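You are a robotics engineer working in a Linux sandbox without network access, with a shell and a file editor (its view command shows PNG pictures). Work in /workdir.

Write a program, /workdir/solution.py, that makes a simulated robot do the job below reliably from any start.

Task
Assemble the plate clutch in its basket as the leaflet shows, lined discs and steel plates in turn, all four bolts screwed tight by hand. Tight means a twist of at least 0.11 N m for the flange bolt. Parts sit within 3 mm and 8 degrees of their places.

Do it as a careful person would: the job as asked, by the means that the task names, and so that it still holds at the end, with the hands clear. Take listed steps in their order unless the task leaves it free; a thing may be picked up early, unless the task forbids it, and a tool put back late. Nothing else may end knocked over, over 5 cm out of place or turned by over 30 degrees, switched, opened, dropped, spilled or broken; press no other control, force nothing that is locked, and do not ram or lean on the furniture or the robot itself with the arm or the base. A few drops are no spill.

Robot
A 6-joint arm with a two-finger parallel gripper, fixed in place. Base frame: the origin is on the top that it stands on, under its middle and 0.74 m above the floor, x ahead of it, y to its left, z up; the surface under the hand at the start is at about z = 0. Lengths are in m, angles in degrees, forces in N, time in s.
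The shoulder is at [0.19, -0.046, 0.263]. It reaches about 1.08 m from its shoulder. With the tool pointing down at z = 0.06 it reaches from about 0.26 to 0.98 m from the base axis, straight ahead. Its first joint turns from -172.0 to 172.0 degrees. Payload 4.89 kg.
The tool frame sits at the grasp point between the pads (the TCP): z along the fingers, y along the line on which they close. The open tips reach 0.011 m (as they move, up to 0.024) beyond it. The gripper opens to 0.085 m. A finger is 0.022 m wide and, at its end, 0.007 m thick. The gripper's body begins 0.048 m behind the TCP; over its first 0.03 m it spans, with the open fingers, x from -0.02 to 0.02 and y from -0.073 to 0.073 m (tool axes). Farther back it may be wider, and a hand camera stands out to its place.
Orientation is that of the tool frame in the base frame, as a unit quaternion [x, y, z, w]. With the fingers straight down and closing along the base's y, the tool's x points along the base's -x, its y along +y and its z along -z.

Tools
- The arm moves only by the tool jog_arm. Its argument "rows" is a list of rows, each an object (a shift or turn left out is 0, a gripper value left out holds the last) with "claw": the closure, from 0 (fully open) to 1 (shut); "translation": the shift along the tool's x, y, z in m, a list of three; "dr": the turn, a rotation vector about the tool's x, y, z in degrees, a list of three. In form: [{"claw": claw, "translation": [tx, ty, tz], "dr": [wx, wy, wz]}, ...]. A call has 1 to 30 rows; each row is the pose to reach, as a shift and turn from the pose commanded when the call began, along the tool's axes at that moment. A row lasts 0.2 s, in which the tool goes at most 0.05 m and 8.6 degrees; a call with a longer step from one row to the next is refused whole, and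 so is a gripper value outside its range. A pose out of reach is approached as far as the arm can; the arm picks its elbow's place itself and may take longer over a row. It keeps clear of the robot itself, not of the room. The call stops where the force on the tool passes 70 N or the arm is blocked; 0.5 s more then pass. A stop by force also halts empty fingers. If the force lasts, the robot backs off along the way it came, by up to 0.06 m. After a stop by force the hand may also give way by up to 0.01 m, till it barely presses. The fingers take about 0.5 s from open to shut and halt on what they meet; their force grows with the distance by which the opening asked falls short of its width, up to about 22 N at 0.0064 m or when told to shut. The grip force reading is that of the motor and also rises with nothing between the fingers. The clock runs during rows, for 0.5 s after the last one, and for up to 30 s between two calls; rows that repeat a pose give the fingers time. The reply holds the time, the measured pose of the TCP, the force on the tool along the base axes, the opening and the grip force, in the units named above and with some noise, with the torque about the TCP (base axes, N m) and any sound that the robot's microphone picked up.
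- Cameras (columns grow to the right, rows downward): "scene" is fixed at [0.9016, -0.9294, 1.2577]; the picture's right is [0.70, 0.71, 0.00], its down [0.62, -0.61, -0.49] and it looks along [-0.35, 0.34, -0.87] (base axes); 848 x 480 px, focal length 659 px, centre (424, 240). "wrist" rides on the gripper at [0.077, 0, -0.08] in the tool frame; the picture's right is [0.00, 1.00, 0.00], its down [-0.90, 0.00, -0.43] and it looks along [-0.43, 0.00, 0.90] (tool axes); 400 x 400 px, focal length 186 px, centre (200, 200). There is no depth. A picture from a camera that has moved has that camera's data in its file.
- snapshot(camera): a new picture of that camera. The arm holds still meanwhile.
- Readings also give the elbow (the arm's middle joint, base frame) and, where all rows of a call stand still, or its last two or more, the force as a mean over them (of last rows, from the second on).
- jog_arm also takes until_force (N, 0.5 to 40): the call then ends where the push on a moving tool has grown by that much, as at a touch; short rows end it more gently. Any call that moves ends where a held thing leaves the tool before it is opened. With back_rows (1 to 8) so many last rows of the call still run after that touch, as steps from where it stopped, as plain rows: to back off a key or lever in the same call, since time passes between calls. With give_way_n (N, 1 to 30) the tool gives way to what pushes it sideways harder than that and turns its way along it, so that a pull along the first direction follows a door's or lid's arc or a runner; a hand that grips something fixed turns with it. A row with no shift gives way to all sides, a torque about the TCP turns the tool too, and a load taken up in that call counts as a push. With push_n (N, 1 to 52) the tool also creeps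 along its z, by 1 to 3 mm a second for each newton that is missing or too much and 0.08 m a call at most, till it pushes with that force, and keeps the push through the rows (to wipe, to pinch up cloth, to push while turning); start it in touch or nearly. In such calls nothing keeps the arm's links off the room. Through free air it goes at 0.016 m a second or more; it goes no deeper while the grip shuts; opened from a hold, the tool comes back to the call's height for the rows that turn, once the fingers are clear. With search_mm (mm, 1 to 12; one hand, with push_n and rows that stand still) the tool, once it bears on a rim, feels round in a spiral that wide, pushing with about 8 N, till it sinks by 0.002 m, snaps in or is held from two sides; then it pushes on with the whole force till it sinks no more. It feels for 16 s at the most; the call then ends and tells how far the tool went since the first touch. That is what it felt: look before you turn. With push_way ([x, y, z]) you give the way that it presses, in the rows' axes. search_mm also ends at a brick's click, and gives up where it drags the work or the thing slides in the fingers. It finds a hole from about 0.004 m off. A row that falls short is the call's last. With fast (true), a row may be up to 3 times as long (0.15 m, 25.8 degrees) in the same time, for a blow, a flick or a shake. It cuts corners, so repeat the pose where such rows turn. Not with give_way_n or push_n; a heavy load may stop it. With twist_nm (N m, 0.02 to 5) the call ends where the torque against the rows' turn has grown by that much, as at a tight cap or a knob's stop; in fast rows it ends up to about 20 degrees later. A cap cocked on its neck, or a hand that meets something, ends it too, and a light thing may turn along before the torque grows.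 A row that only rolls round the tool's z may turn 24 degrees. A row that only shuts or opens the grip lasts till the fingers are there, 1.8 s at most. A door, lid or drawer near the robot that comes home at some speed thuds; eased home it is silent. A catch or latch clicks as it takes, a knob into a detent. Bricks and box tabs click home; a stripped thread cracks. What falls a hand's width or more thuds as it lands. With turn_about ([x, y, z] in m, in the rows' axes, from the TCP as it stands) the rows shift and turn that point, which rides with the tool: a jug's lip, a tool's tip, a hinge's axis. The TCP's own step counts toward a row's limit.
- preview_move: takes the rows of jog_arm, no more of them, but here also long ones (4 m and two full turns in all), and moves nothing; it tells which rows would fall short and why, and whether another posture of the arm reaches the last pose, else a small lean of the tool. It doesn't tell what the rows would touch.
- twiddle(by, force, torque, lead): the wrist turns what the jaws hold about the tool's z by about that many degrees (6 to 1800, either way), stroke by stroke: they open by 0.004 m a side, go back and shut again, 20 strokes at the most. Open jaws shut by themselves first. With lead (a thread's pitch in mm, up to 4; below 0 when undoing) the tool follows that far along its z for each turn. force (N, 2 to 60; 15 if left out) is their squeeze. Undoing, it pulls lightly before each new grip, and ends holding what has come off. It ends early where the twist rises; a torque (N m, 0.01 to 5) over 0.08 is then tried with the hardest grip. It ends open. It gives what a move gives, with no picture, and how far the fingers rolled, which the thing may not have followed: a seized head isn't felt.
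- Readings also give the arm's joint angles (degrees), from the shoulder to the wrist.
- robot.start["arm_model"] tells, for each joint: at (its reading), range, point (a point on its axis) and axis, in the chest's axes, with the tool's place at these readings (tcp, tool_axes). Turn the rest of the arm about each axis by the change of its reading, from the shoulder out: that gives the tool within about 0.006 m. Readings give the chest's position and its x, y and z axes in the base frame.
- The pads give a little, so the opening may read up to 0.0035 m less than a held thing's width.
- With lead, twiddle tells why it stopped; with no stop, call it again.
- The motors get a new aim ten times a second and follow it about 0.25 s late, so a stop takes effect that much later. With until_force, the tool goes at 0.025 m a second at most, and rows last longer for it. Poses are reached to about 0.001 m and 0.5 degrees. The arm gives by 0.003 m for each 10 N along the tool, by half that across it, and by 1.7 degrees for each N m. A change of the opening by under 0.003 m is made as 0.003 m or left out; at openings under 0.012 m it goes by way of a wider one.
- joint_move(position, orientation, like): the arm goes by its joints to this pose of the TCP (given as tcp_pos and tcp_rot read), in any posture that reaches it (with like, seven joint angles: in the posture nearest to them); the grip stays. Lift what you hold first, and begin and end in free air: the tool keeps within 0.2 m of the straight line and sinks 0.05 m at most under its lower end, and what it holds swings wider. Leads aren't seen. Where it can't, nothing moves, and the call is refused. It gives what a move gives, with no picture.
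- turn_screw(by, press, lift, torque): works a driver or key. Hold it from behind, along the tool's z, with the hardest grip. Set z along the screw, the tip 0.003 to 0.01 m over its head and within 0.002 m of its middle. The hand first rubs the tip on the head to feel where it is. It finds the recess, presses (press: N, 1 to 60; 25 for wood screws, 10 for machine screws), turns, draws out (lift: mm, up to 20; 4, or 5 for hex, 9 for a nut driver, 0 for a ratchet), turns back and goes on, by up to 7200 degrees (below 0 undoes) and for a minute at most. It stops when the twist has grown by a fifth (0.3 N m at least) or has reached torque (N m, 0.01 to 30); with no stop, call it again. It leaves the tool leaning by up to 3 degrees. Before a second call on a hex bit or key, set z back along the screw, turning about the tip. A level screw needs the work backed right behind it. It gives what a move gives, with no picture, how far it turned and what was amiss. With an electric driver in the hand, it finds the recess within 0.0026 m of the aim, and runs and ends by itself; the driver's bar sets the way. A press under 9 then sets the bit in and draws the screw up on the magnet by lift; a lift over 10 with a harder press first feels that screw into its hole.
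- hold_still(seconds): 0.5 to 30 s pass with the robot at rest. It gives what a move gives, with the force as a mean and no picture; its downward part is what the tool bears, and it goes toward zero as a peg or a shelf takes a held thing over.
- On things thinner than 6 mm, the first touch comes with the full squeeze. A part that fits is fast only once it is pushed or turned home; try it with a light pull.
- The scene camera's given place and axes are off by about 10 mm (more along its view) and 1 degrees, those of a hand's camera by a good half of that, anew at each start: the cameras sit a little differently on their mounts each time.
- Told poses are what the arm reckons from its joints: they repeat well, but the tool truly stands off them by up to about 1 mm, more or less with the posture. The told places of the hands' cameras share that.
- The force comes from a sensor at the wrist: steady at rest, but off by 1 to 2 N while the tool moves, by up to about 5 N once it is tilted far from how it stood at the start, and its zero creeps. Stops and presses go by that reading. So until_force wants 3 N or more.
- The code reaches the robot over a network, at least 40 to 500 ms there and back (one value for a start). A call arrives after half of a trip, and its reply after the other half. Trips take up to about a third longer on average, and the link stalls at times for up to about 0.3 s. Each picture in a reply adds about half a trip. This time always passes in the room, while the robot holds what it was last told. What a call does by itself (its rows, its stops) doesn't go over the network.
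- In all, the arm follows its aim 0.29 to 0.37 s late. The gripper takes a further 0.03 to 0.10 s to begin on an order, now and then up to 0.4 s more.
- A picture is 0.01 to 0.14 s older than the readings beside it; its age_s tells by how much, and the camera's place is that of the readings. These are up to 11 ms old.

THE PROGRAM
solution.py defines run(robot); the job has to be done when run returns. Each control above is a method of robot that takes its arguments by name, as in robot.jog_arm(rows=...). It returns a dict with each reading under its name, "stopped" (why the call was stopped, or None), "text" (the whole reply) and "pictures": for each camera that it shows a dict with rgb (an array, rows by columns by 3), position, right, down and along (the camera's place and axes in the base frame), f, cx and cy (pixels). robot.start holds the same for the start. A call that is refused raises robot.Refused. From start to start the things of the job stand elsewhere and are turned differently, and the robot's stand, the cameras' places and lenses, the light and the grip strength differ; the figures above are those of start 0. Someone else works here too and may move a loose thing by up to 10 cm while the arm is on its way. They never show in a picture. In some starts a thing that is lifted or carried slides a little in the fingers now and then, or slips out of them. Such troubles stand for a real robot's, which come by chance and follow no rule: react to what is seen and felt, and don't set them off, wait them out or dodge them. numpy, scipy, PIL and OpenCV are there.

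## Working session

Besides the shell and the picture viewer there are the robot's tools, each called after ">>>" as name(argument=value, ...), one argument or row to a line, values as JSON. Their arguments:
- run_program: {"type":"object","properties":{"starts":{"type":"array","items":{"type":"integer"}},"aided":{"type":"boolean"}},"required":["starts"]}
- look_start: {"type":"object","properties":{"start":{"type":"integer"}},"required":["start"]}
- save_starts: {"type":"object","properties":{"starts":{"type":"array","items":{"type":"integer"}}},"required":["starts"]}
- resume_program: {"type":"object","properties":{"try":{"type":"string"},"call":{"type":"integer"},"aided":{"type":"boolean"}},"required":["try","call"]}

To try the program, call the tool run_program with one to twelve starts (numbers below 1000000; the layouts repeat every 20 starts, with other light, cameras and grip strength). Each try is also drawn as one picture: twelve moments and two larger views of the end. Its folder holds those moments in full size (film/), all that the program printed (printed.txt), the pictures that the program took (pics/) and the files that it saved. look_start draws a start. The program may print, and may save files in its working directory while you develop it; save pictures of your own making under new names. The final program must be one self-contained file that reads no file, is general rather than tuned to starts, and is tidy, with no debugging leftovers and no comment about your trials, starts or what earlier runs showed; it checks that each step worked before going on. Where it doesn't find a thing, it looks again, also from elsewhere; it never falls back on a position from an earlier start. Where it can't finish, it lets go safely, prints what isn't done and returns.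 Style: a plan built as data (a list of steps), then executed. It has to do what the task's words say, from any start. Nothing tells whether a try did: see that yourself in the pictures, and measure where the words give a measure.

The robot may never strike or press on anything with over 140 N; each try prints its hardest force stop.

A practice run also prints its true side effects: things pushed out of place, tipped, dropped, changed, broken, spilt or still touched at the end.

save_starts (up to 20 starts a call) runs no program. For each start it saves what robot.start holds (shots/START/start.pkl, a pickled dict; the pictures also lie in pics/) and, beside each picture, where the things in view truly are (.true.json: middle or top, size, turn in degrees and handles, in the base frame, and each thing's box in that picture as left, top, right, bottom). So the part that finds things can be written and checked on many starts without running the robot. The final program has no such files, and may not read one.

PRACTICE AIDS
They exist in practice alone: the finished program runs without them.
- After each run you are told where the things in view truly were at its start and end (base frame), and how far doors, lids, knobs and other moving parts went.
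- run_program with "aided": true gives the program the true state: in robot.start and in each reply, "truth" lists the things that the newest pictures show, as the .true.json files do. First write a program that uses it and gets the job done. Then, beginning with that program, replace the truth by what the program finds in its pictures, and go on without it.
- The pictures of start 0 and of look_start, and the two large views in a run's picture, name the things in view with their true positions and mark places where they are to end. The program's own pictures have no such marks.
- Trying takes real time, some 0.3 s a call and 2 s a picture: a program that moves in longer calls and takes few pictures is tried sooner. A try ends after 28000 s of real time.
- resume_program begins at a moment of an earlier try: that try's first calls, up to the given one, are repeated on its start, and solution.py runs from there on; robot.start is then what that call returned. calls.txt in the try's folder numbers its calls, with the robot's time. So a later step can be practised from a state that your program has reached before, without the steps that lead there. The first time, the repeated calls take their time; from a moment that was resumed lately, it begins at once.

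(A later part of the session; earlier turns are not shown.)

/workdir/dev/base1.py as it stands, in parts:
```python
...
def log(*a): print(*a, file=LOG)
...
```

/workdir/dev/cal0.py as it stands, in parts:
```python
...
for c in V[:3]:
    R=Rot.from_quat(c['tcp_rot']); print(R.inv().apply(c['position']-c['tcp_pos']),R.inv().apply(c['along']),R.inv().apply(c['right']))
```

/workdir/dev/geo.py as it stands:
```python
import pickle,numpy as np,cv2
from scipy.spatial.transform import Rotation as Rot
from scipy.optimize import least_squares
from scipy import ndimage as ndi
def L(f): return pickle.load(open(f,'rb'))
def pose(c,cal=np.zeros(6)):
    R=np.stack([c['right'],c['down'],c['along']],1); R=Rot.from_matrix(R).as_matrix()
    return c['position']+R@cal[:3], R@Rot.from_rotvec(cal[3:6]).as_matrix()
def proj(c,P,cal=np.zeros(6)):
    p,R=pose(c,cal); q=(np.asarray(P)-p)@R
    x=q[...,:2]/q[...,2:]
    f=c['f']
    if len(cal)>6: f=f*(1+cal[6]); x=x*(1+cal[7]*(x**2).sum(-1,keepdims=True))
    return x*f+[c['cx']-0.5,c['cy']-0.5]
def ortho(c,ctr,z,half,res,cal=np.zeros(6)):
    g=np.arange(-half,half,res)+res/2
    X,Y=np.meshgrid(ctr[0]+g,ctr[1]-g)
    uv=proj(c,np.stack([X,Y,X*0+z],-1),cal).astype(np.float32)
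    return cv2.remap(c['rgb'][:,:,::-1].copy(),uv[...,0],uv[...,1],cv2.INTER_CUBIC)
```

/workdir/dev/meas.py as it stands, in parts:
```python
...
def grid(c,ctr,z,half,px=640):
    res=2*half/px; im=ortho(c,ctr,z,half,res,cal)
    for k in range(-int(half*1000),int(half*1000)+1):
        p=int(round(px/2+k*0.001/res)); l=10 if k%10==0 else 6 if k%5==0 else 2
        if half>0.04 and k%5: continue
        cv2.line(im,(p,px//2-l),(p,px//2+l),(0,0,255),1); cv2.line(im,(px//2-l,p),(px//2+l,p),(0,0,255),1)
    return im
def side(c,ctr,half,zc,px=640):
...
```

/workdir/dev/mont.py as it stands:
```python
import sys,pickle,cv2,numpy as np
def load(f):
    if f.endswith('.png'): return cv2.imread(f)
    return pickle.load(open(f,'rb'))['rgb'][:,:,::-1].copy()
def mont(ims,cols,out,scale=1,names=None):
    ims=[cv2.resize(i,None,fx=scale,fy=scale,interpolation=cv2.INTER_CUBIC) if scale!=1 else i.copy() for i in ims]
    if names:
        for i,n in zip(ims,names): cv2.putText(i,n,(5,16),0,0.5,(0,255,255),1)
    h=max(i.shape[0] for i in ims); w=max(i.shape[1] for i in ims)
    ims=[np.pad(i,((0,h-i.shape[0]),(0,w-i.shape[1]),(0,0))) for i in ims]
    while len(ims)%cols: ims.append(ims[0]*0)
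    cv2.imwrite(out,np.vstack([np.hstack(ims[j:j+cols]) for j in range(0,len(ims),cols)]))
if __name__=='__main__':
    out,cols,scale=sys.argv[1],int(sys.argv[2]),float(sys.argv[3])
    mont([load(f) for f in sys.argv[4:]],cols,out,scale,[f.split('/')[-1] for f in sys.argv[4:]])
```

View /workdir/v/a.png

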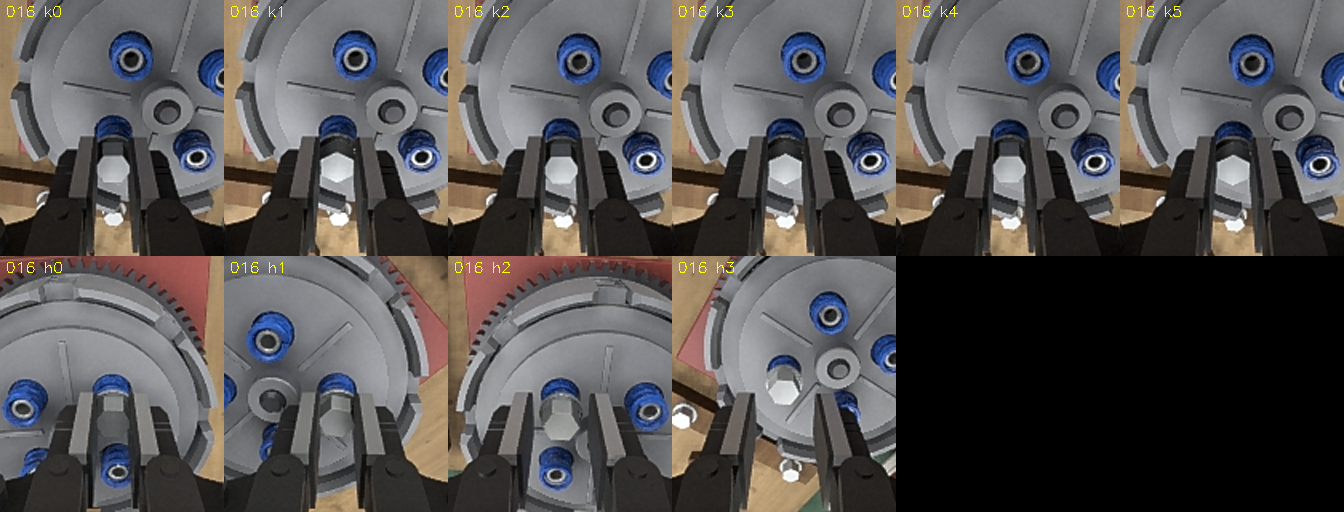

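```bash
mkdir -p /workdir/src; cd /workdir; cat > src/a_head.py <<'E'
"""Assembles the plate clutch: washer, splined centre, discs and plates in turn, push piece, cover, springs, bolts.

The scene camera finds the board. The hand camera is calibrated on the basket and then measures every part by
fitting its known edges. Lengths are in m, angles in degrees, poses are [x, y, z, yaw, pitch, roll] in the base frame.
"""
from dataclasses import dataclass, field

import cv2
import numpy as np
from scipy.spatial.transform import Rotation as Rot

E
cat > /tmp/t.py <<'E'
import pickle,glob,json,numpy as np,cv2,sys
sys.path.insert(0,'dev')
from geo import *; from mont import mont
ims=[]
for s in sorted(int(x.split('/')[1]) for x in glob.glob('shots/*')):
    st=L(f'shots/{s}/start.pkl'); c=st['pictures']['scene']
    t=json.load(open(f'shots/{s}/pics/000_scene.true.json'))['things']
    W=np.array(t[0]['centre'][:2]); B=W+[-0.125,-0.02]
    o=ortho(c,B,0.012,0.55,0.01).astype(float)[:,:,::-1]
    def ch(p):
        s=p.sum(-1)+10; return np.array([np.median((p[...,0]-p[...,2])/s),np.median((p[...,1]-(p[...,0]+p[...,2])/2)/s),np.median(s/3)]).round(3)
    print(s,'wood',ch(o[15:95,42:68]),'table',ch(o[3:9,42:68]), 'tcp',np.round(st['tcp_pos'],2),np.round(st['joint angles'],0), np.round(Rot.from_quat(st['tcp_rot']).as_euler('zyx',degrees=True)))
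E
python3 /tmp/t.py
```

```text
0 wood [  0.152   0.    110.333] table [-9.00000e-03  5.10000e-02  1.36833e+02] tcp [ 0.   -0.57  0.36] [-109.   10.    0.   92.  102.   90. -109.] [ 180.    0. -180.]
1 wood [  0.16   0.   112.  ] table [-9.00000e-03  5.70000e-02  1.30333e+02] tcp [ 0.26 -0.54  0.27] [-83.  14.   0. 101. 115.  90. -83.] [ 180.    0. -180.]
2 wood [ 1.95000e-01 -9.00000e-03  1.15333e+02] table [3.70000e-02 4.20000e-02 1.55333e+02] tcp [ 0.05 -0.64  0.34] [-103.   20.    0.   82.  102.   90. -103.] [ 180.    0. -180.]
3 wood [1.88000e-01 6.00000e-03 1.11667e+02] table [1.06000e-01 1.40000e-02 1.11167e+02] tcp [ 0.13 -0.46  0.31] [-98.  -2.   0. 113. 111.  90. -98.] [-180.    0. -180.]
4 wood [1.63e-01 3.00e-03 1.02e+02] table [-6.00000e-03  6.00000e-02  1.12333e+02] tcp [ 0.28 -0.48  0.29] [-80.   6.   0. 107. 113.  90. -80.] [180.   0. 180.]
5 wood [  0.139   0.    133.   ] table [-1.00000e-03  3.70000e-02  1.54333e+02] tcp [ 0.11 -0.52  0.28] [-100.    6.    0.  108.  114.   90. -100.] [ 180.    0. -180.]
6 wood [ 2.03e-01 -4.00e-03  1.08e+02] table [9.1000e-02 2.0000e-03 7.8667e+01] tcp [ 0.46 -0.08  0.32] [-31. -13.   0. 120. 108.  90. -31.] [180.   0. 180.]
7 wood [1.60000e-01 5.00000e-03 1.11333e+02] table [1.30000e-02 5.60000e-02 1.27167e+02] tcp [ 0.31 -0.48  0.32] [-77.   7.   0. 102. 109.  90. -77.] [ 180.    0. -180.]
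8 wood [  0.119   0.    118.333] table [-4.20000e-02  4.00000e-02  1.32667e+02] tcp [ 0.45 -0.03  0.3 ] [-24. -13.   0. 123. 110.  90. -24.] [-180.    0.  180.]
9 wood [ 1.8000e-01 -2.0000e-03  9.2333e+01] table [6.0000e-03 6.3000e-02 7.6167e+01] tcp [ 0.35 -0.47  0.34] [-73.   7.   0.  98. 105.  90. -73.] [-180.    0. -180.]
10 wood [1.36e-01 4.00e-03 1.16e+02] table [-3.10e-02  5.70e-02  1.43e+02] tcp [ 0.13 -0.57  0.34] [-97.  10.   0.  94. 104.  90. -96.] [-180.    0. -180.]
11 wood [ 1.82000e-01 -3.00000e-03  1.01667e+02] table [1.30000e-02 5.50000e-02 1.18667e+02] tcp [ 0.41 -0.44  0.28] [-65.  12.   0. 101. 114.  90. -65.] [ 180.    0. -180.]
12 wood [1.66e-01 8.00e-03 1.10e+02] table [6.4000e-02 2.2000e-02 9.0833e+01] tcp [ 0.19 -0.45  0.32] [-91.  -3.   0. 112. 109.  90. -91.] [ 180.    0. -180.]
13 wood [1.55000e-01 7.00000e-03 1.03667e+02] table [1.8e-02 4.3e-02 8.5e+01] tcp [ 0.58 -0.09  0.35] [-24.   3.   0. 101. 104.  90. -24.] [ 180.    0. -180.]
14 wood [ 1.4000e-01 -3.0000e-03  9.9333e+01] table [2.80e-02 3.00e-03 8.65e+01] tcp [ 0.45 -0.17  0.31] [-42.  -8.   0. 117. 109.  90. -42.] [180.   0. 180.]
15 wood [1.47e-01 4.00e-03 1.30e+02] table [-4.00000e-03  4.60000e-02  1.75167e+02] tcp [ 0.12 -0.56  0.34] [-97.   9.   0.  96. 105.  90. -97.] [ 180.    0. -180.]
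16 wood [  0.13   0.   111.  ] table [1.26000e-01 2.00000e-03 1.23833e+02] tcp [ 0.37 -0.44  0.36] [-69.   5.   0.  98. 103.  90. -69.] [180.   0. 180.]
17 wood [1.1e-01 1.0e-02 1.0e+02] table [-6.10e-02  6.90e-02  1.25e+02] tcp [ 0.23 -0.4   0.34] [-85.  -9.   0. 113. 104.  90. -85.] [180.   0. 180.]
18 wood [1.36e-01 9.00e-03 1.09e+02] table [-2.20000e-02  6.00000e-02  1.38167e+02] tcp [ 0.26 -0.52  0.31] [-83.   9.   0. 100. 109.  90. -83.] [ 180.    0. -180.]
19 wood [1.81000e-01 9.00000e-03 1.39667e+02] table [9.40000e-02 2.30000e-02 1.06167e+02] tcp [-0.13 -0.76  0.28] [-114.   43.    0.   55.   98.   90. -114.] [ 180.    0. -180.]
20 wood [ 1.52000e-01 -3.00000e-03  1.05333e+02] table [-1.10000e-02  4.50000e-02  1.25333e+02] tcp [ 0.41 -0.29  0.28] [-57.  -3.   0. 118. 116.  90. -57.] [ 180.    0. -180.]
23 wood [ 1.71000e-01 -2.00000e-03  1.07667e+02] table [8.5000e-02 3.0000e-03 8.8667e+01] tcp [ 0.24 -0.48  0.28] [-85.   5.   0. 110. 114.  90. -85.] [-180.    0. -180.]
26 wood [1.8500e-01 6.0000e-03 9.9333e+01] table [5.90000e-02 7.00000e-03 1.25667e+02] tcp [ 0.59 -0.12  0.32] [-27.   8.   0. 100. 108.  90. -27.] [ 180.    0. -180.]
30 wood [ 0.176  0.    93.833] table [1.50000e-02 6.60000e-02 1.30833e+02] tcp [ 0.2  -0.51  0.36] [-89.   4.   0.  98. 102.  90. -89.] [ 180.   -0. -180.]
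36 wood [1.36e-01 3.00e-03 1.08e+02] table [9.0000e-03 4.0000e-03 8.1167e+01] tcp [ 0.54 -0.1   0.28] [-28.   3.   0. 113. 116.  90. -28.] [ 180.    0. -180.]
56 wood [1.4000e-01 1.0000e-02 8.1667e+01] table [-5.10000e-02  5.50000e-02  1.42667e+02] tcp [ 0.14 -0.57  0.34] [-95.  10.   0.  94. 104.  90. -95.] [-180.    0. -180.]
1016 wood [ 1.36e-01 -3.00e-03  1.05e+02] table [-2.800e-02  5.700e-02  1.255e+02] tcp [ 0.52 -0.13  0.3 ] [-33.  -1.   0. 114. 113.  90. -33.] [-180.    0. -180.]
2010 wood [  0.159   0.    100.333] table [8.5000e-02 5.0000e-03 8.6833e+01] tcp [-0.05 -0.56  0.32] [-115.   11.    0.   97.  108.   90. -115.] [-180.    0. -180.]
```

```bash
cd /workdir; cat > /tmp/t.py <<'E'
import sys; sys.path.insert(0,'dev')
from meas import *
A='runs/003_start0/';B='runs/004_start0/'
b=(0.3477,-0.3651);h=(0.5175,-0.4355)
def rot(c,ctr,z,half,px): return grid(c,ctr,z,half,px)
mont([grid(L(B+'bask_t.pkl'),b,0.082,0.085,530),grid(L(B+'hub_t.pkl'),h,0.0385,0.065,530),grid(L(A+'cover0.pkl'),(0.5075,-0.01),0.031,0.065,530),
 grid(L(A+'disc0.pkl'),(0.5075,-0.5763),0.027,0.07,530),grid(L(A+'plate0.pkl'),(0.5075,-0.154),0.026,0.065,530),grid(L(A+'washer0.pkl'),(0.5475,-0.3305),0.022,0.035,530)],3,'v/a.png')
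E
ls runs/003_start0 runs/004_start0 | tr '\n' ' '; python3 /tmp/t.py
```

```text
runs/003_start0: basket0.pkl basket1.pkl bolt0.pkl bolt1.pkl calls.txt cover0.pkl cover1.pkl disc0.pkl disc1.pkl film film.png hub0.pkl hub1.pkl leaf00.pkl leaf01.pkl leaf10.pkl leaf11.pkl leaf20.pkl leaf21.pkl over.pkl overs.pkl pics plate0.pkl plate1.pkl printed.txt solution.py washer0.pkl washer1.pkl  runs/004_start0: bask_s.pkl bask_t.pkl bask_u.pkl bask_v.pkl calls.txt claw0.25.pkl claw0.5.pkl claw0.75.pkl claw0.pkl claw1.0.pkl cover_s.pkl film film.png hub_s.pkl hub_t.pkl hub_u.pkl hub_v.pkl leaf00.pkl leaf01.pkl leaf10.pkl leaf11.pkl leaf20.pkl leaf21.pkl log.txt pics printed.txt push_s.pkl solution.py 
```

View /workdir/v/a.png

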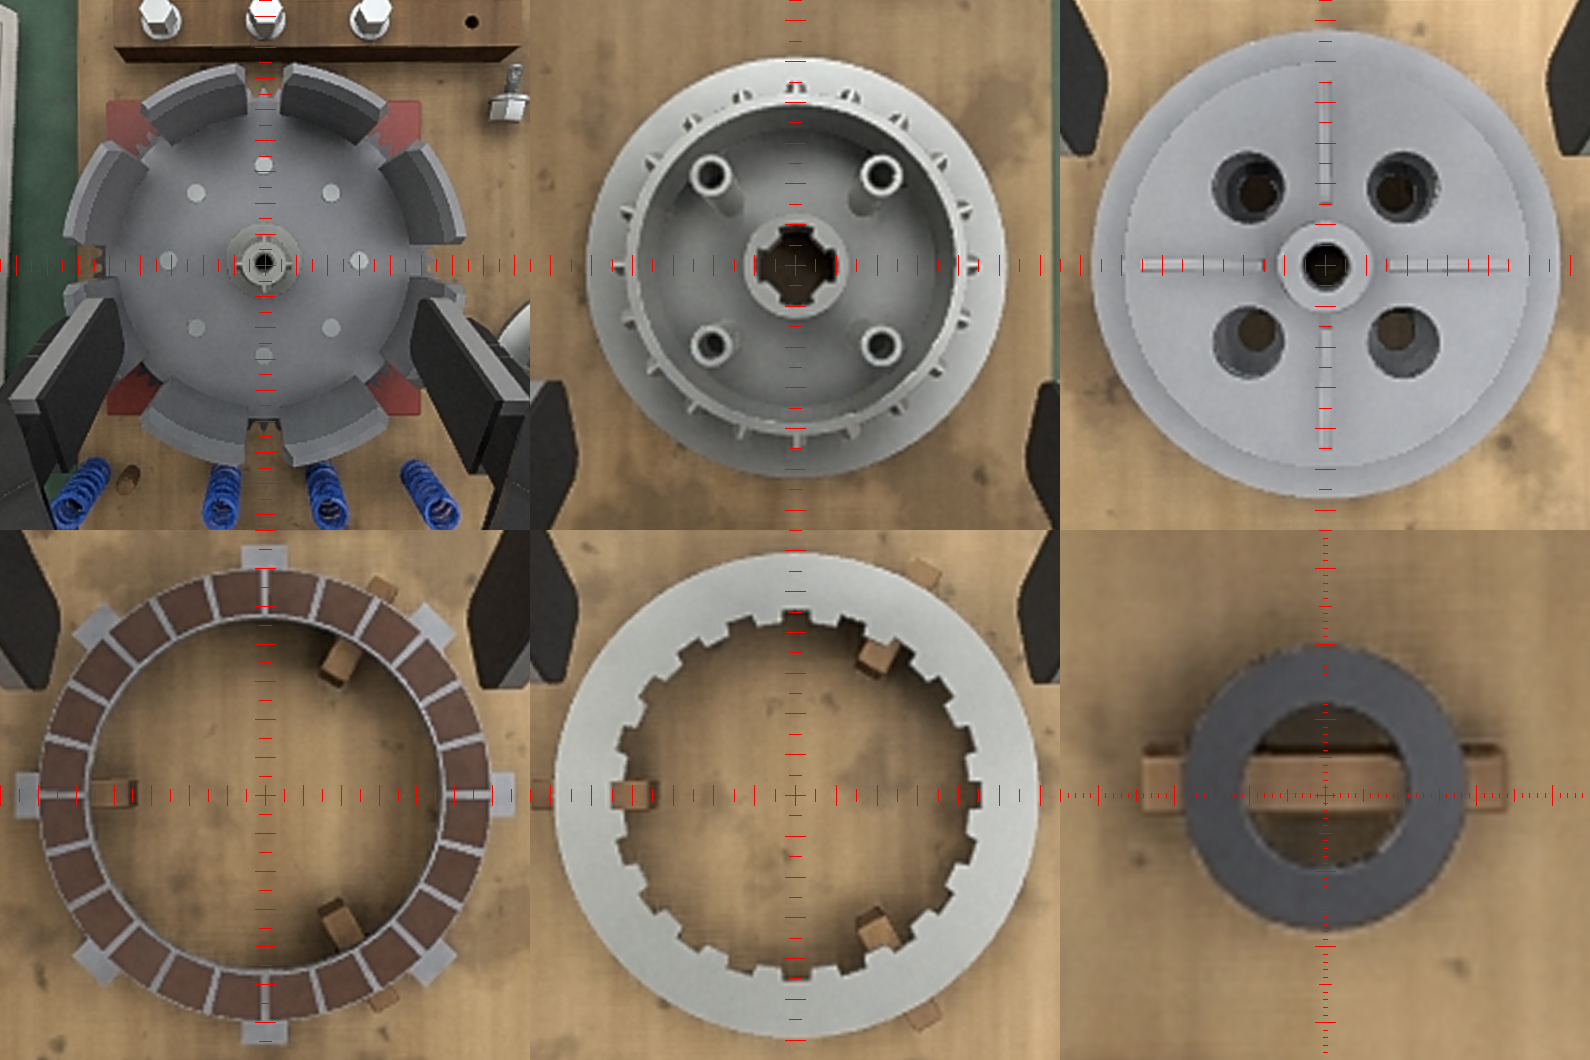

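```bash
cd /workdir; cat > src/a_head.py <<'E'
"""Assembles the plate clutch: washer, splined centre, discs and plates in turn, push piece, cover, springs, bolts.

The scene camera finds the board. The hand camera is calibrated on the basket and then measures every part by
fitting its known edges. Lengths are in m and angles in degrees. The pose of a part is [x, y, z, yaw, pitch, roll]
of its middle in the base frame.
"""
from dataclasses import dataclass
from functools import cached_property
from itertools import product

import cv2
import numpy as np
from scipy.optimize import least_squares
from scipy.spatial.transform import Rotation as Rot

X, Y, Z, YAW, PITCH, ROLL = range(6)
UP = np.array([0.0, 0.0, 1.0])


# ---------------------------------------------------------------- geometry

def heading(angle):
    """The level unit vector that points at this angle."""
    return np.array([np.cos(np.radians(angle)), np.sin(np.radians(angle)), 0.0])


def bearing(vector):
    return float(np.degrees(np.arctan2(vector[1], vector[0])))


def wrap(angle, period=360.0):
    return (angle + period / 2) % period - period / 2


def apart(a, b):
    """The level distance between two points or poses."""
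    return float(np.hypot(a[X] - b[X], a[Y] - b[Y]))


def axes_of(pose):
    return Rot.from_euler('ZYX', pose[YAW:], degrees=True)


def placed(points, pose):
    """Points of a part, in the base frame."""
    return np.asarray(points) @ axes_of(pose).as_matrix().T + pose[:3]


def tool_axes(side, lean=0.0):
    """Fingers down with the hand camera toward the bearing `side`; a positive lean lays the wrist over to that side."""
    return Rot.from_euler('ZY', [side + 180.0, 180.0 - lean], degrees=True)


def fingertip(width):
    """How far the fingertips reach beyond the TCP at this opening."""
    return float(np.sqrt(0.0576 ** 2 - (width / 2 - 0.0054) ** 2) - 0.0331)


def box(xs, ys, zs):
    return np.array(list(product(xs, ys, zs)), float)


def gripper_hulls(width):
    """The corners of convex pieces that make up the gripper, in the tool frame."""
    end, gap = fingertip(width), width / 2
    pad = box((-0.011, 0.011), (gap, gap + 0.007), (end,))
    back = box((-0.011, 0.011), (gap, gap + 0.014), (end - 0.012, end - 0.038))
    wrist = box((-0.0195, 0.0195), (gap + 0.001, gap + 0.028), (end - 0.036, end - 0.05))
    knuckle = box((-0.0195, 0.0195), (0.008, max(0.062, gap + 0.03)), (-0.06, -0.075))
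    pieces = [np.vstack([pad, back]), np.vstack([wrist, knuckle])]
    return pieces + [piece * [1, -1, 1] for piece in pieces] + [box((-0.03, 0.03), (-0.04, 0.04), (-0.05, -0.075))]


E
cat > src/b_parts.py <<'E'
# ---------------------------------------------------------------- the parts

def arc(radius, z, start=0.0, end=360.0, at=(0.0, 0.0)):
    """Edge points (place and direction) along a level arc."""
    count = max(2, round(np.radians(end - start) * np.sqrt(radius / 0.0005)))
    angle = np.radians(start + (np.arange(count) + 0.5) * (end - start) / count)
    cos, sin = np.cos(angle), np.sin(angle)
    return np.column_stack([at[0] + radius * cos, at[1] + radius * sin, 0 * cos + z, -sin, cos, 0 * cos])


def line(start, end, count):
    """Edge points (place and direction) along a straight line."""
    start, way = np.array(start, float), np.subtract(end, start)
    places = start + np.outer((np.arange(count) + 0.5) / count, way)
    return np.hstack([places, np.tile(way / np.linalg.norm(way), (count, 1))])


def sides(inner, outer, half_width, z, count=2):
    """Both sides of a radial bar or slot."""
    return np.vstack([line((inner, y, z), (outer, y, z), count) for y in (-half_width, half_width)])


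def around(count, *edges, phase=0.0):
    """Copies of the edges, evenly spaced round the axis."""
    flat = np.vstack(edges).reshape(-1, 3)
    turns = [Rot.from_euler('z', phase + 360.0 * k / count, degrees=True) for k in range(count)]
    return np.vstack([turn.apply(flat).reshape(-1, 6) for turn in turns])


@dataclass(frozen=True, eq=False)
class Flat:
    """A part that is known by the sharp edges of its upper faces."""
    name: str
    edges: tuple
    period: float           # it looks the same after this turn
    radius: float
    height: float
    rest: float             # height of its middle as it is laid out

    def outline(self, view, pose):
        return np.vstack(self.edges)


@dataclass(frozen=True, eq=False)
class Turned:
    """A small round part that is known by its colour and its silhouette."""
    name: str
    steps: tuple            # (bottom, top, radius) of each cylinder
    colour: str
    rests: tuple            # heights of its middle at which it may stand
    lying: tuple            # (height of its middle over the surface, pitch) as it lies
    period: float = 360.0

    @property
    def radius(self):
        return max(step[2] for step in self.steps)

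    @property
    def height(self):
        return 2 * self.steps[-1][1]

    def outline(self, view, pose):
        """The points of its silhouette in this view; their directions run the same way round it."""
        eye = axes_of(pose).inv().apply(view.position - pose[:3])
        points, hulls = [], []
        for bottom, top, radius in self.steps:
            rims = np.vstack([arc(radius, z, 0.0, 360.0) for z in (bottom, top)])
            hulls.append(cv2.convexHull(view.project(placed(rims[:, :3], pose)).astype(np.float32)))
            points.append(rims)
            graze = np.degrees(np.arccos(min(1.0, radius / max(np.hypot(*eye[:2]), 1e-6))))
            for angle in (bearing(eye) - graze, bearing(eye) + graze):
                foot = radius * heading(angle)
                points.append(line(foot + bottom * UP, foot + top * UP, max(1, round((top - bottom) / 0.0015))))
        points = np.vstack(points)
        pixels, normals = view.trace(points, pose)

        def covered(spots):
            return np.array([any(cv2.pointPolygonTest(hull, (float(u), float(v)), False) > 0 for hull in hulls)
                             for u, v in spots])

        ahead, behind = covered(pixels + 0.5 * normals), covered(pixels - 0.5 * normals)
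        points[ahead, 3:] *= -1
        return points[ahead != behind]


BOARD_TOP = 0.012
BOARD_SIZE = (0.34, 0.86)
POST_CIRCLE = 0.0265
POST_TOP = 0.0885
SHAFT_TOP = 0.067

POST_ENDS = around(4, arc(0.0031, 0.02, at=(POST_CIRCLE, 0)), arc(0.0047, 0.02, at=(POST_CIRCLE, 0)), phase=45.0)
BASKET_RIM = around(8, arc(0.0615, 0.082, 9, 36), arc(0.066, 0.082, 9, 36))
BASKET = Flat('basket', (BASKET_RIM, around(8, arc(0.003, 0.045, at=(0.04, 0))), arc(0.0032, SHAFT_TOP),
                         arc(0.015, 0.046)), 45.0, 0.073, 0.082, 0.0)
WASHER = Flat('washer', (arc(0.019, 0.001), arc(0.011, 0.001)), 0.0, 0.019, 0.002, 0.021)
CENTRE = Flat('splined centre', (arc(0.06, -0.017), arc(0.039, 0.0065), arc(0.0415, 0.0065), arc(0.0135, -0.002),
                                 POST_ENDS), 90.0, 0.06, 0.04, 0.032)
DISC = Flat('lined disc', (arc(0.0465, 0.0015), around(8, arc(0.06, 0.0015, 8, 37), sides(0.061, 0.066, 0.006, 0.001),
                                                       line((0.0665, -0.005, 0.001), (0.0665, 0.005, 0.001), 3))),
            45.0, 0.0665, 0.003, 0.0255)
PLATE = Flat('steel plate', (arc(0.06, 0.001), around(20, arc(0.0455, 0.001, -3, 3), arc(0.0425, 0.001, 6, 12),
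                                                      sides(0.043, 0.045, 0.0033, 0.001, 1))),
             18.0, 0.06, 0.002, 0.025)
COVER = Flat('spring cover', (arc(0.06, -0.0025), arc(0.05, 0.0045), arc(0.011, 0.0145), arc(0.0055, 0.0145),
                              around(4, arc(0.0088, 0.0045, at=(POST_CIRCLE, 0)), phase=45.0),
                              around(4, sides(0.017, 0.044, 0.0013, 0.006, 5))), 90.0, 0.06, 0.029, 0.0265)
PUSH_PIECE = Turned('push piece', ((-0.0175, -0.0055, 0.00275), (-0.0055, -0.0025, 0.009), (-0.0025, 0.0175, 0.005)),
                    'grey', (0.0305,), (0.0085, 101.0))
SPRING = Turned('spring', ((-0.015, 0.015, 0.008),), 'blue', (0.027,), (0.008, 90.0))
BOLT = Turned('bolt', ((-0.013, 0.001, 0.003), (0.001, 0.003, 0.009), (0.003, 0.013, 0.007)),
              'grey', (0.026,), (0.0095, 101.0))


E
cat > src/c_see.py <<'E'
# ---------------------------------------------------------------- pictures

def sample(image, pixels):
    """The image's values at these pixels (an array of any shape that ends in column, row)."""
    grid = np.asarray(pixels, np.float32).reshape(-1, pixels.shape[-2], 2)
    values = cv2.remap(image, grid, None, cv2.INTER_LINEAR, borderMode=cv2.BORDER_CONSTANT)
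    return values.reshape(pixels.shape[:-1] + image.shape[2:])


def slopes(image):
    return (cv2.Scharr(image, cv2.CV_32F, 1, 0, scale=1 / 32), cv2.Scharr(image, cv2.CV_32F, 0, 1, scale=1 / 32))


def edge_field(image, faint):
    """Per pixel: cosine and sine of twice the direction across the edge there, fading out on faint edges."""
    du, dv = slopes(image)
    uu, vv, uv = (du * du).sum(-1), (dv * dv).sum(-1), (du * dv).sum(-1)
    return np.dstack([uu - vv, 2 * uv]) / (uu + vv + faint ** 2)[..., None]


class View:
    """A picture and its camera. `mount` corrects the camera's told place and turn, `white` its colour cast."""

    def __init__(self, picture, hand=None, mount=(0.0,) * 6, white=(1.0, 1.0, 1.0)):
        self.picture, self.hand = picture, hand
        self.rgb = np.asarray(picture['rgb'], np.float32) / np.asarray(white, np.float32)
        self.remount(mount)

    def remount(self, mount):
        told = Rot.from_matrix(np.column_stack([self.picture[key] for key in ('right', 'down', 'along')]))
        self.position = np.asarray(self.picture['position']) + told.apply(np.array(mount[:3]))
        self.axes = (told * Rot.from_rotvec(np.array(mount[3:]))).as_matrix()

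    def project(self, points):
        seen = (points - self.position) @ self.axes
        centre = np.array([self.picture['cx'], self.picture['cy']]) - 0.5
        return seen[..., :2] / np.maximum(seen[..., 2:], 0.005) * self.picture['f'] + centre

    def trace(self, edges, pose):
        """The pixels of a part's edge points and the unit normals there."""
        pixels = self.project(placed(edges[:, :3], pose))
        way = self.project(placed(edges[:, :3] + 1e-4 * edges[:, 3:], pose)) - pixels
        return pixels, way[:, ::-1] * [1, -1] / (np.linalg.norm(way, axis=1, keepdims=True) + 1e-12)

    @cached_property
    def clear(self):
        """1 where the picture shows the room, 0 on the gripper and the border."""
        mask = np.pad(np.ones(np.subtract(self.rgb.shape[:2], 6), np.float32), 3)
        if self.hand is not None:
            place, axes, width = self.hand
            for hull in gripper_hulls(width):
                corners = np.rint(self.project(axes.apply(hull) + place)).astype(np.int32)
                cv2.fillConvexPoly(mask, cv2.convexHull(corners), 0.0)
        return cv2.erode(mask, np.ones((3, 3), np.uint8))

    @cached_property
    def tones(self):
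        """Brightness and two colour differences on a logarithmic scale, so that shade matters little."""
        red, green, blue = np.moveaxis(np.log(cv2.GaussianBlur(self.rgb, (0, 0), 0.6) + 20), -1, 0)
        return np.dstack([(red + green + blue) / 3, red - blue, green - (red + blue) / 2])

    @cached_property
    def tone_slopes(self):
        return slopes(self.tones)

    @cached_property
    def edges(self):
        return edge_field(self.tones, 0.02)

    @cached_property
    def colours(self):
        """How surely each pixel is bare metal, blue paint, wood or the table's green."""
        red, green, blue = np.moveaxis(cv2.GaussianBlur(self.rgb, (0, 0), 0.6), -1, 0)
        total = red + green + blue + 30
        warm, leafy = (red - blue) / total, (green - (red + blue) / 2) / total
        tint = np.hypot(np.where(warm > 0, warm, 0.6 * warm), 1.5 * leafy)
        ramps = dict(grey=(0.115 - tint) / 0.09, blue=(-warm - 0.05 - np.maximum(leafy, 0)) / 0.15,
                     wood=np.minimum((warm - 0.05) / 0.05, (0.05 - abs(leafy)) / 0.02), green=(leafy - 0.03) / 0.04)
        return {name: np.clip(ramp, 0, 1).astype(np.float32) for name, ramp in ramps.items()}

    def agreement(self, part, pose, shifts=np.zeros((1, 3))):
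        """For each shift of the pose: how well each edge point is borne out, and whether it is in sight."""
        edges = part.outline(self, pose)
        normals = self.trace(edges, pose)[1]
        pixels = self.project(placed(edges[:, :3], pose) + shifts[:, None])
        if isinstance(part, Turned):
            colour = self.colours[part.colour]
            good = sample(colour, pixels - 1.5 * normals) - sample(colour, pixels + 1.5 * normals)
        else:
            double = np.column_stack([normals[:, 0] ** 2 - normals[:, 1] ** 2, 2 * normals[:, 0] * normals[:, 1]])
            good = (sample(self.edges, pixels) * double).sum(-1)
        return good, sample(self.clear, pixels) > 0.99

    def match(self, part, pose, reach):
        """The edge points in sight, with the nearby strong edge of the picture, its normal and a weight."""
        edges = part.outline(self, pose)
        pixels, normals = self.trace(edges, pose)
        steps = np.arange(-reach, reach + 0.01, 0.125)
        probes = pixels[:, None] + steps[:, None] * normals[:, None]
        if isinstance(part, Turned):
            colour = self.colours[part.colour]
            strength = 0.1 * (sample(colour, probes - normals[:, None]) - sample(colour, probes + normals[:, None]))
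        else:
            du, dv = (sample(slope, probes) for slope in self.tone_slopes)
            strength = np.linalg.norm(du * normals[:, None, :1] + dv * normals[:, None, 1:], axis=-1)
        strength = cv2.GaussianBlur(np.maximum(strength, 0), (17, 1), 3.0)
        peaks = (strength[:, 1:-1] >= strength[:, :-2]) & (strength[:, 1:-1] > strength[:, 2:])
        best = 1 + np.argmax(peaks * strength[:, 1:-1] * np.exp(-(steps[1:-1] / reach) ** 2), axis=1)
        rows = np.arange(len(edges))
        keep = peaks.any(axis=1) & (sample(self.clear, probes).min(axis=1) > 0.99)
        weights = strength[rows, best] / np.hypot(strength[rows, best], 0.04)
        return edges[keep, :3], probes[rows, best][keep], normals[keep], weights[keep]


def score(part, pose, views, shifts=np.zeros((1, 3))):
    """How well the views bear the part out (about 0 not at all, 1 fully), for each shift of the pose."""
    results = [view.agreement(part, pose, shifts) for view in views]
    total = sum((good * seen).sum(axis=1) for good, seen in results)
    count = sum(seen.sum(axis=1) for _, seen in results)
    return total / np.maximum(count, 0.5 * max(seen.shape[1] for _, seen in results) + 1)


def misfit(marks, views, pose):
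    """Weighted distances in pixels between a part's edge points and the edges that they were matched with."""
    return np.concatenate([((view.project(placed(points, pose)) - pixels) * normals).sum(axis=1) * weights
                           for view, (points, pixels, normals, weights) in zip(views, marks)])


def fit(part, pose, views, free, reaches=(3.0, 2.0, 1.5)):
    """Refines the entries `free` of the pose until the part's edges lie on those in the views."""
    pose, free = np.array(pose, float), list(free)
    units = np.array([0.001, 0.001, 0.001, 1.0, 1.0, 1.0])[free]
    for reach in reaches:
        marks = [view.match(part, pose, reach) for view in views]

        def moved(change):
            result = pose.copy()
            result[free] += change * units
            return result

        pose = moved(least_squares(lambda change: np.append(misfit(marks, views, moved(change)), 0.1 * change),
                                   np.zeros(len(free)), loss='cauchy', f_scale=reach / 4, ftol=1e-4, max_nfev=12).x)
    return pose


def scan(part, pose, views, span, step, yaws=(0.0,), heights=(0.0,)):
    """The best pose on a grid round the given one, and its score."""
    ticks = np.arange(-span, span + step / 2, step)
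    shifts = box(ticks, ticks, heights)
    best = (-np.inf, pose)
    for yaw in yaws:
        turned = pose + [0, 0, 0, yaw, 0, 0]
        scores = score(part, turned, views, shifts)
        if scores.max() > best[0]:
            best = (scores.max(), turned + [*shifts[scores.argmax()], 0, 0, 0])
    return best[1], float(best[0])


E
cat > dev/lib.py <<'E'
import sys,glob,pickle,json,os
sys.path.insert(0,'/workdir/dev')
from mont import mont
for _f in sorted(glob.glob('/workdir/src/[a-y]_*.py')): exec(compile(open(_f).read(),_f,'exec'))
def L(f): return pickle.load(open(f,'rb'))
def V(f,mount=(0,)*6,white=(1,1,1)):
    c=L(f) if isinstance(f,str) else f
    hand=(np.array(c['tcp_pos']),Rot.from_quat(c['tcp_rot']),c['width']) if c.get('tcp_pos') is not None and c['rgb'].shape[1]==400 else None
    return View(c,hand,mount,white)
def draw(v,items,scale=3,crop=None,mask=False):
    im=cv2.resize(np.asarray(v.picture['rgb'])[:,:,::-1].copy(),None,fx=scale,fy=scale,interpolation=cv2.INTER_CUBIC)
    if mask:
        m=cv2.resize(v.clear,None,fx=scale,fy=scale); cs,_=cv2.findContours((m>0.5).astype(np.uint8),cv2.RETR_LIST,1); cv2.drawContours(im,cs,-1,(0,255,255),1)
    allp=[]
    for part,pose in items:
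        px,n=v.trace(part.outline(v,np.array(pose,float)),np.array(pose,float)); allp.append(px)
        for p in px:
            if abs(p).max()<2000: cv2.circle(im,tuple(np.rint(((p+0.5)*scale-0.5)*16).astype(int)),14,(0,0,255),-1,cv2.LINE_AA,4)
    if crop:
        c=(np.vstack(allp).min(0)+np.vstack(allp).max(0))/2*scale; im=cv2.getRectSubPix(im,(crop,crop),(float(round(c[0]))-.5,float(round(c[1]))-.5))
    return im
def truth(s): return json.load(open(f'/workdir/shots/{s%20}/pics/000_scene.true.json'))['things']
np.set_printoptions(suppress=True,linewidth=200,precision=4)
E
cat > /tmp/t.py <<'E'
from lib import *
cal=np.load('dev/cal0.npy')
mont([draw(V(f'runs/004_start0/claw{k}.pkl',cal),[],1,mask=True) for k in ('0','0.5','0.75','1.0')]+[draw(V(f'runs/010_start0/{k}.pkl',cal),[],1,mask=True) for k in ('d3b','u4','c2','l4')],4,'v/a.png')
E
PYTHONPATH=dev python3 /tmp/t.py
```

```text
Traceback (most recent call last):
  File "/tmp/t.py", line 1, in <module>
    from lib import *
  File "/workdir/dev/lib.py", line 3, in <module>
    from mont import mont
  File "/workdir/dev/mont.py", line 1, in <module>
    import sys,pickle,cv2,numpy as np
ModuleNotFoundError: No module named 'cv2'
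```

View /workdir/v/a.png

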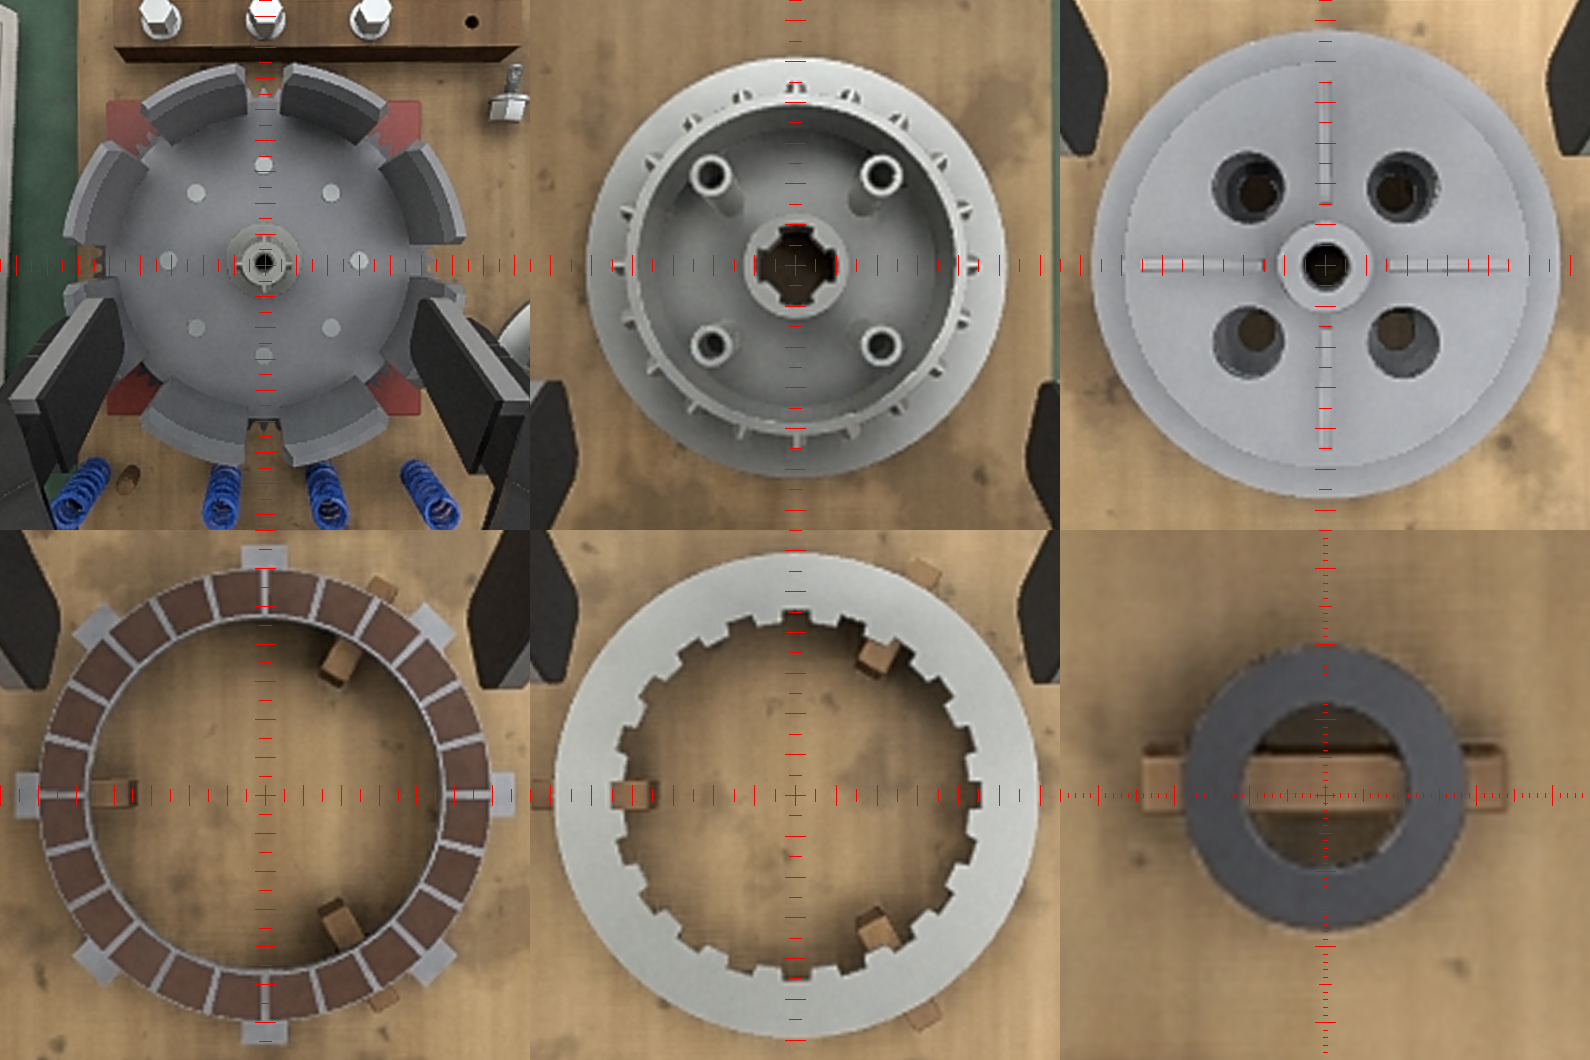

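```bash
cd /workdir; cp /tmp/t.py dev/t.py; python3 dev/t.py && echo ok
```

```text
ok
```

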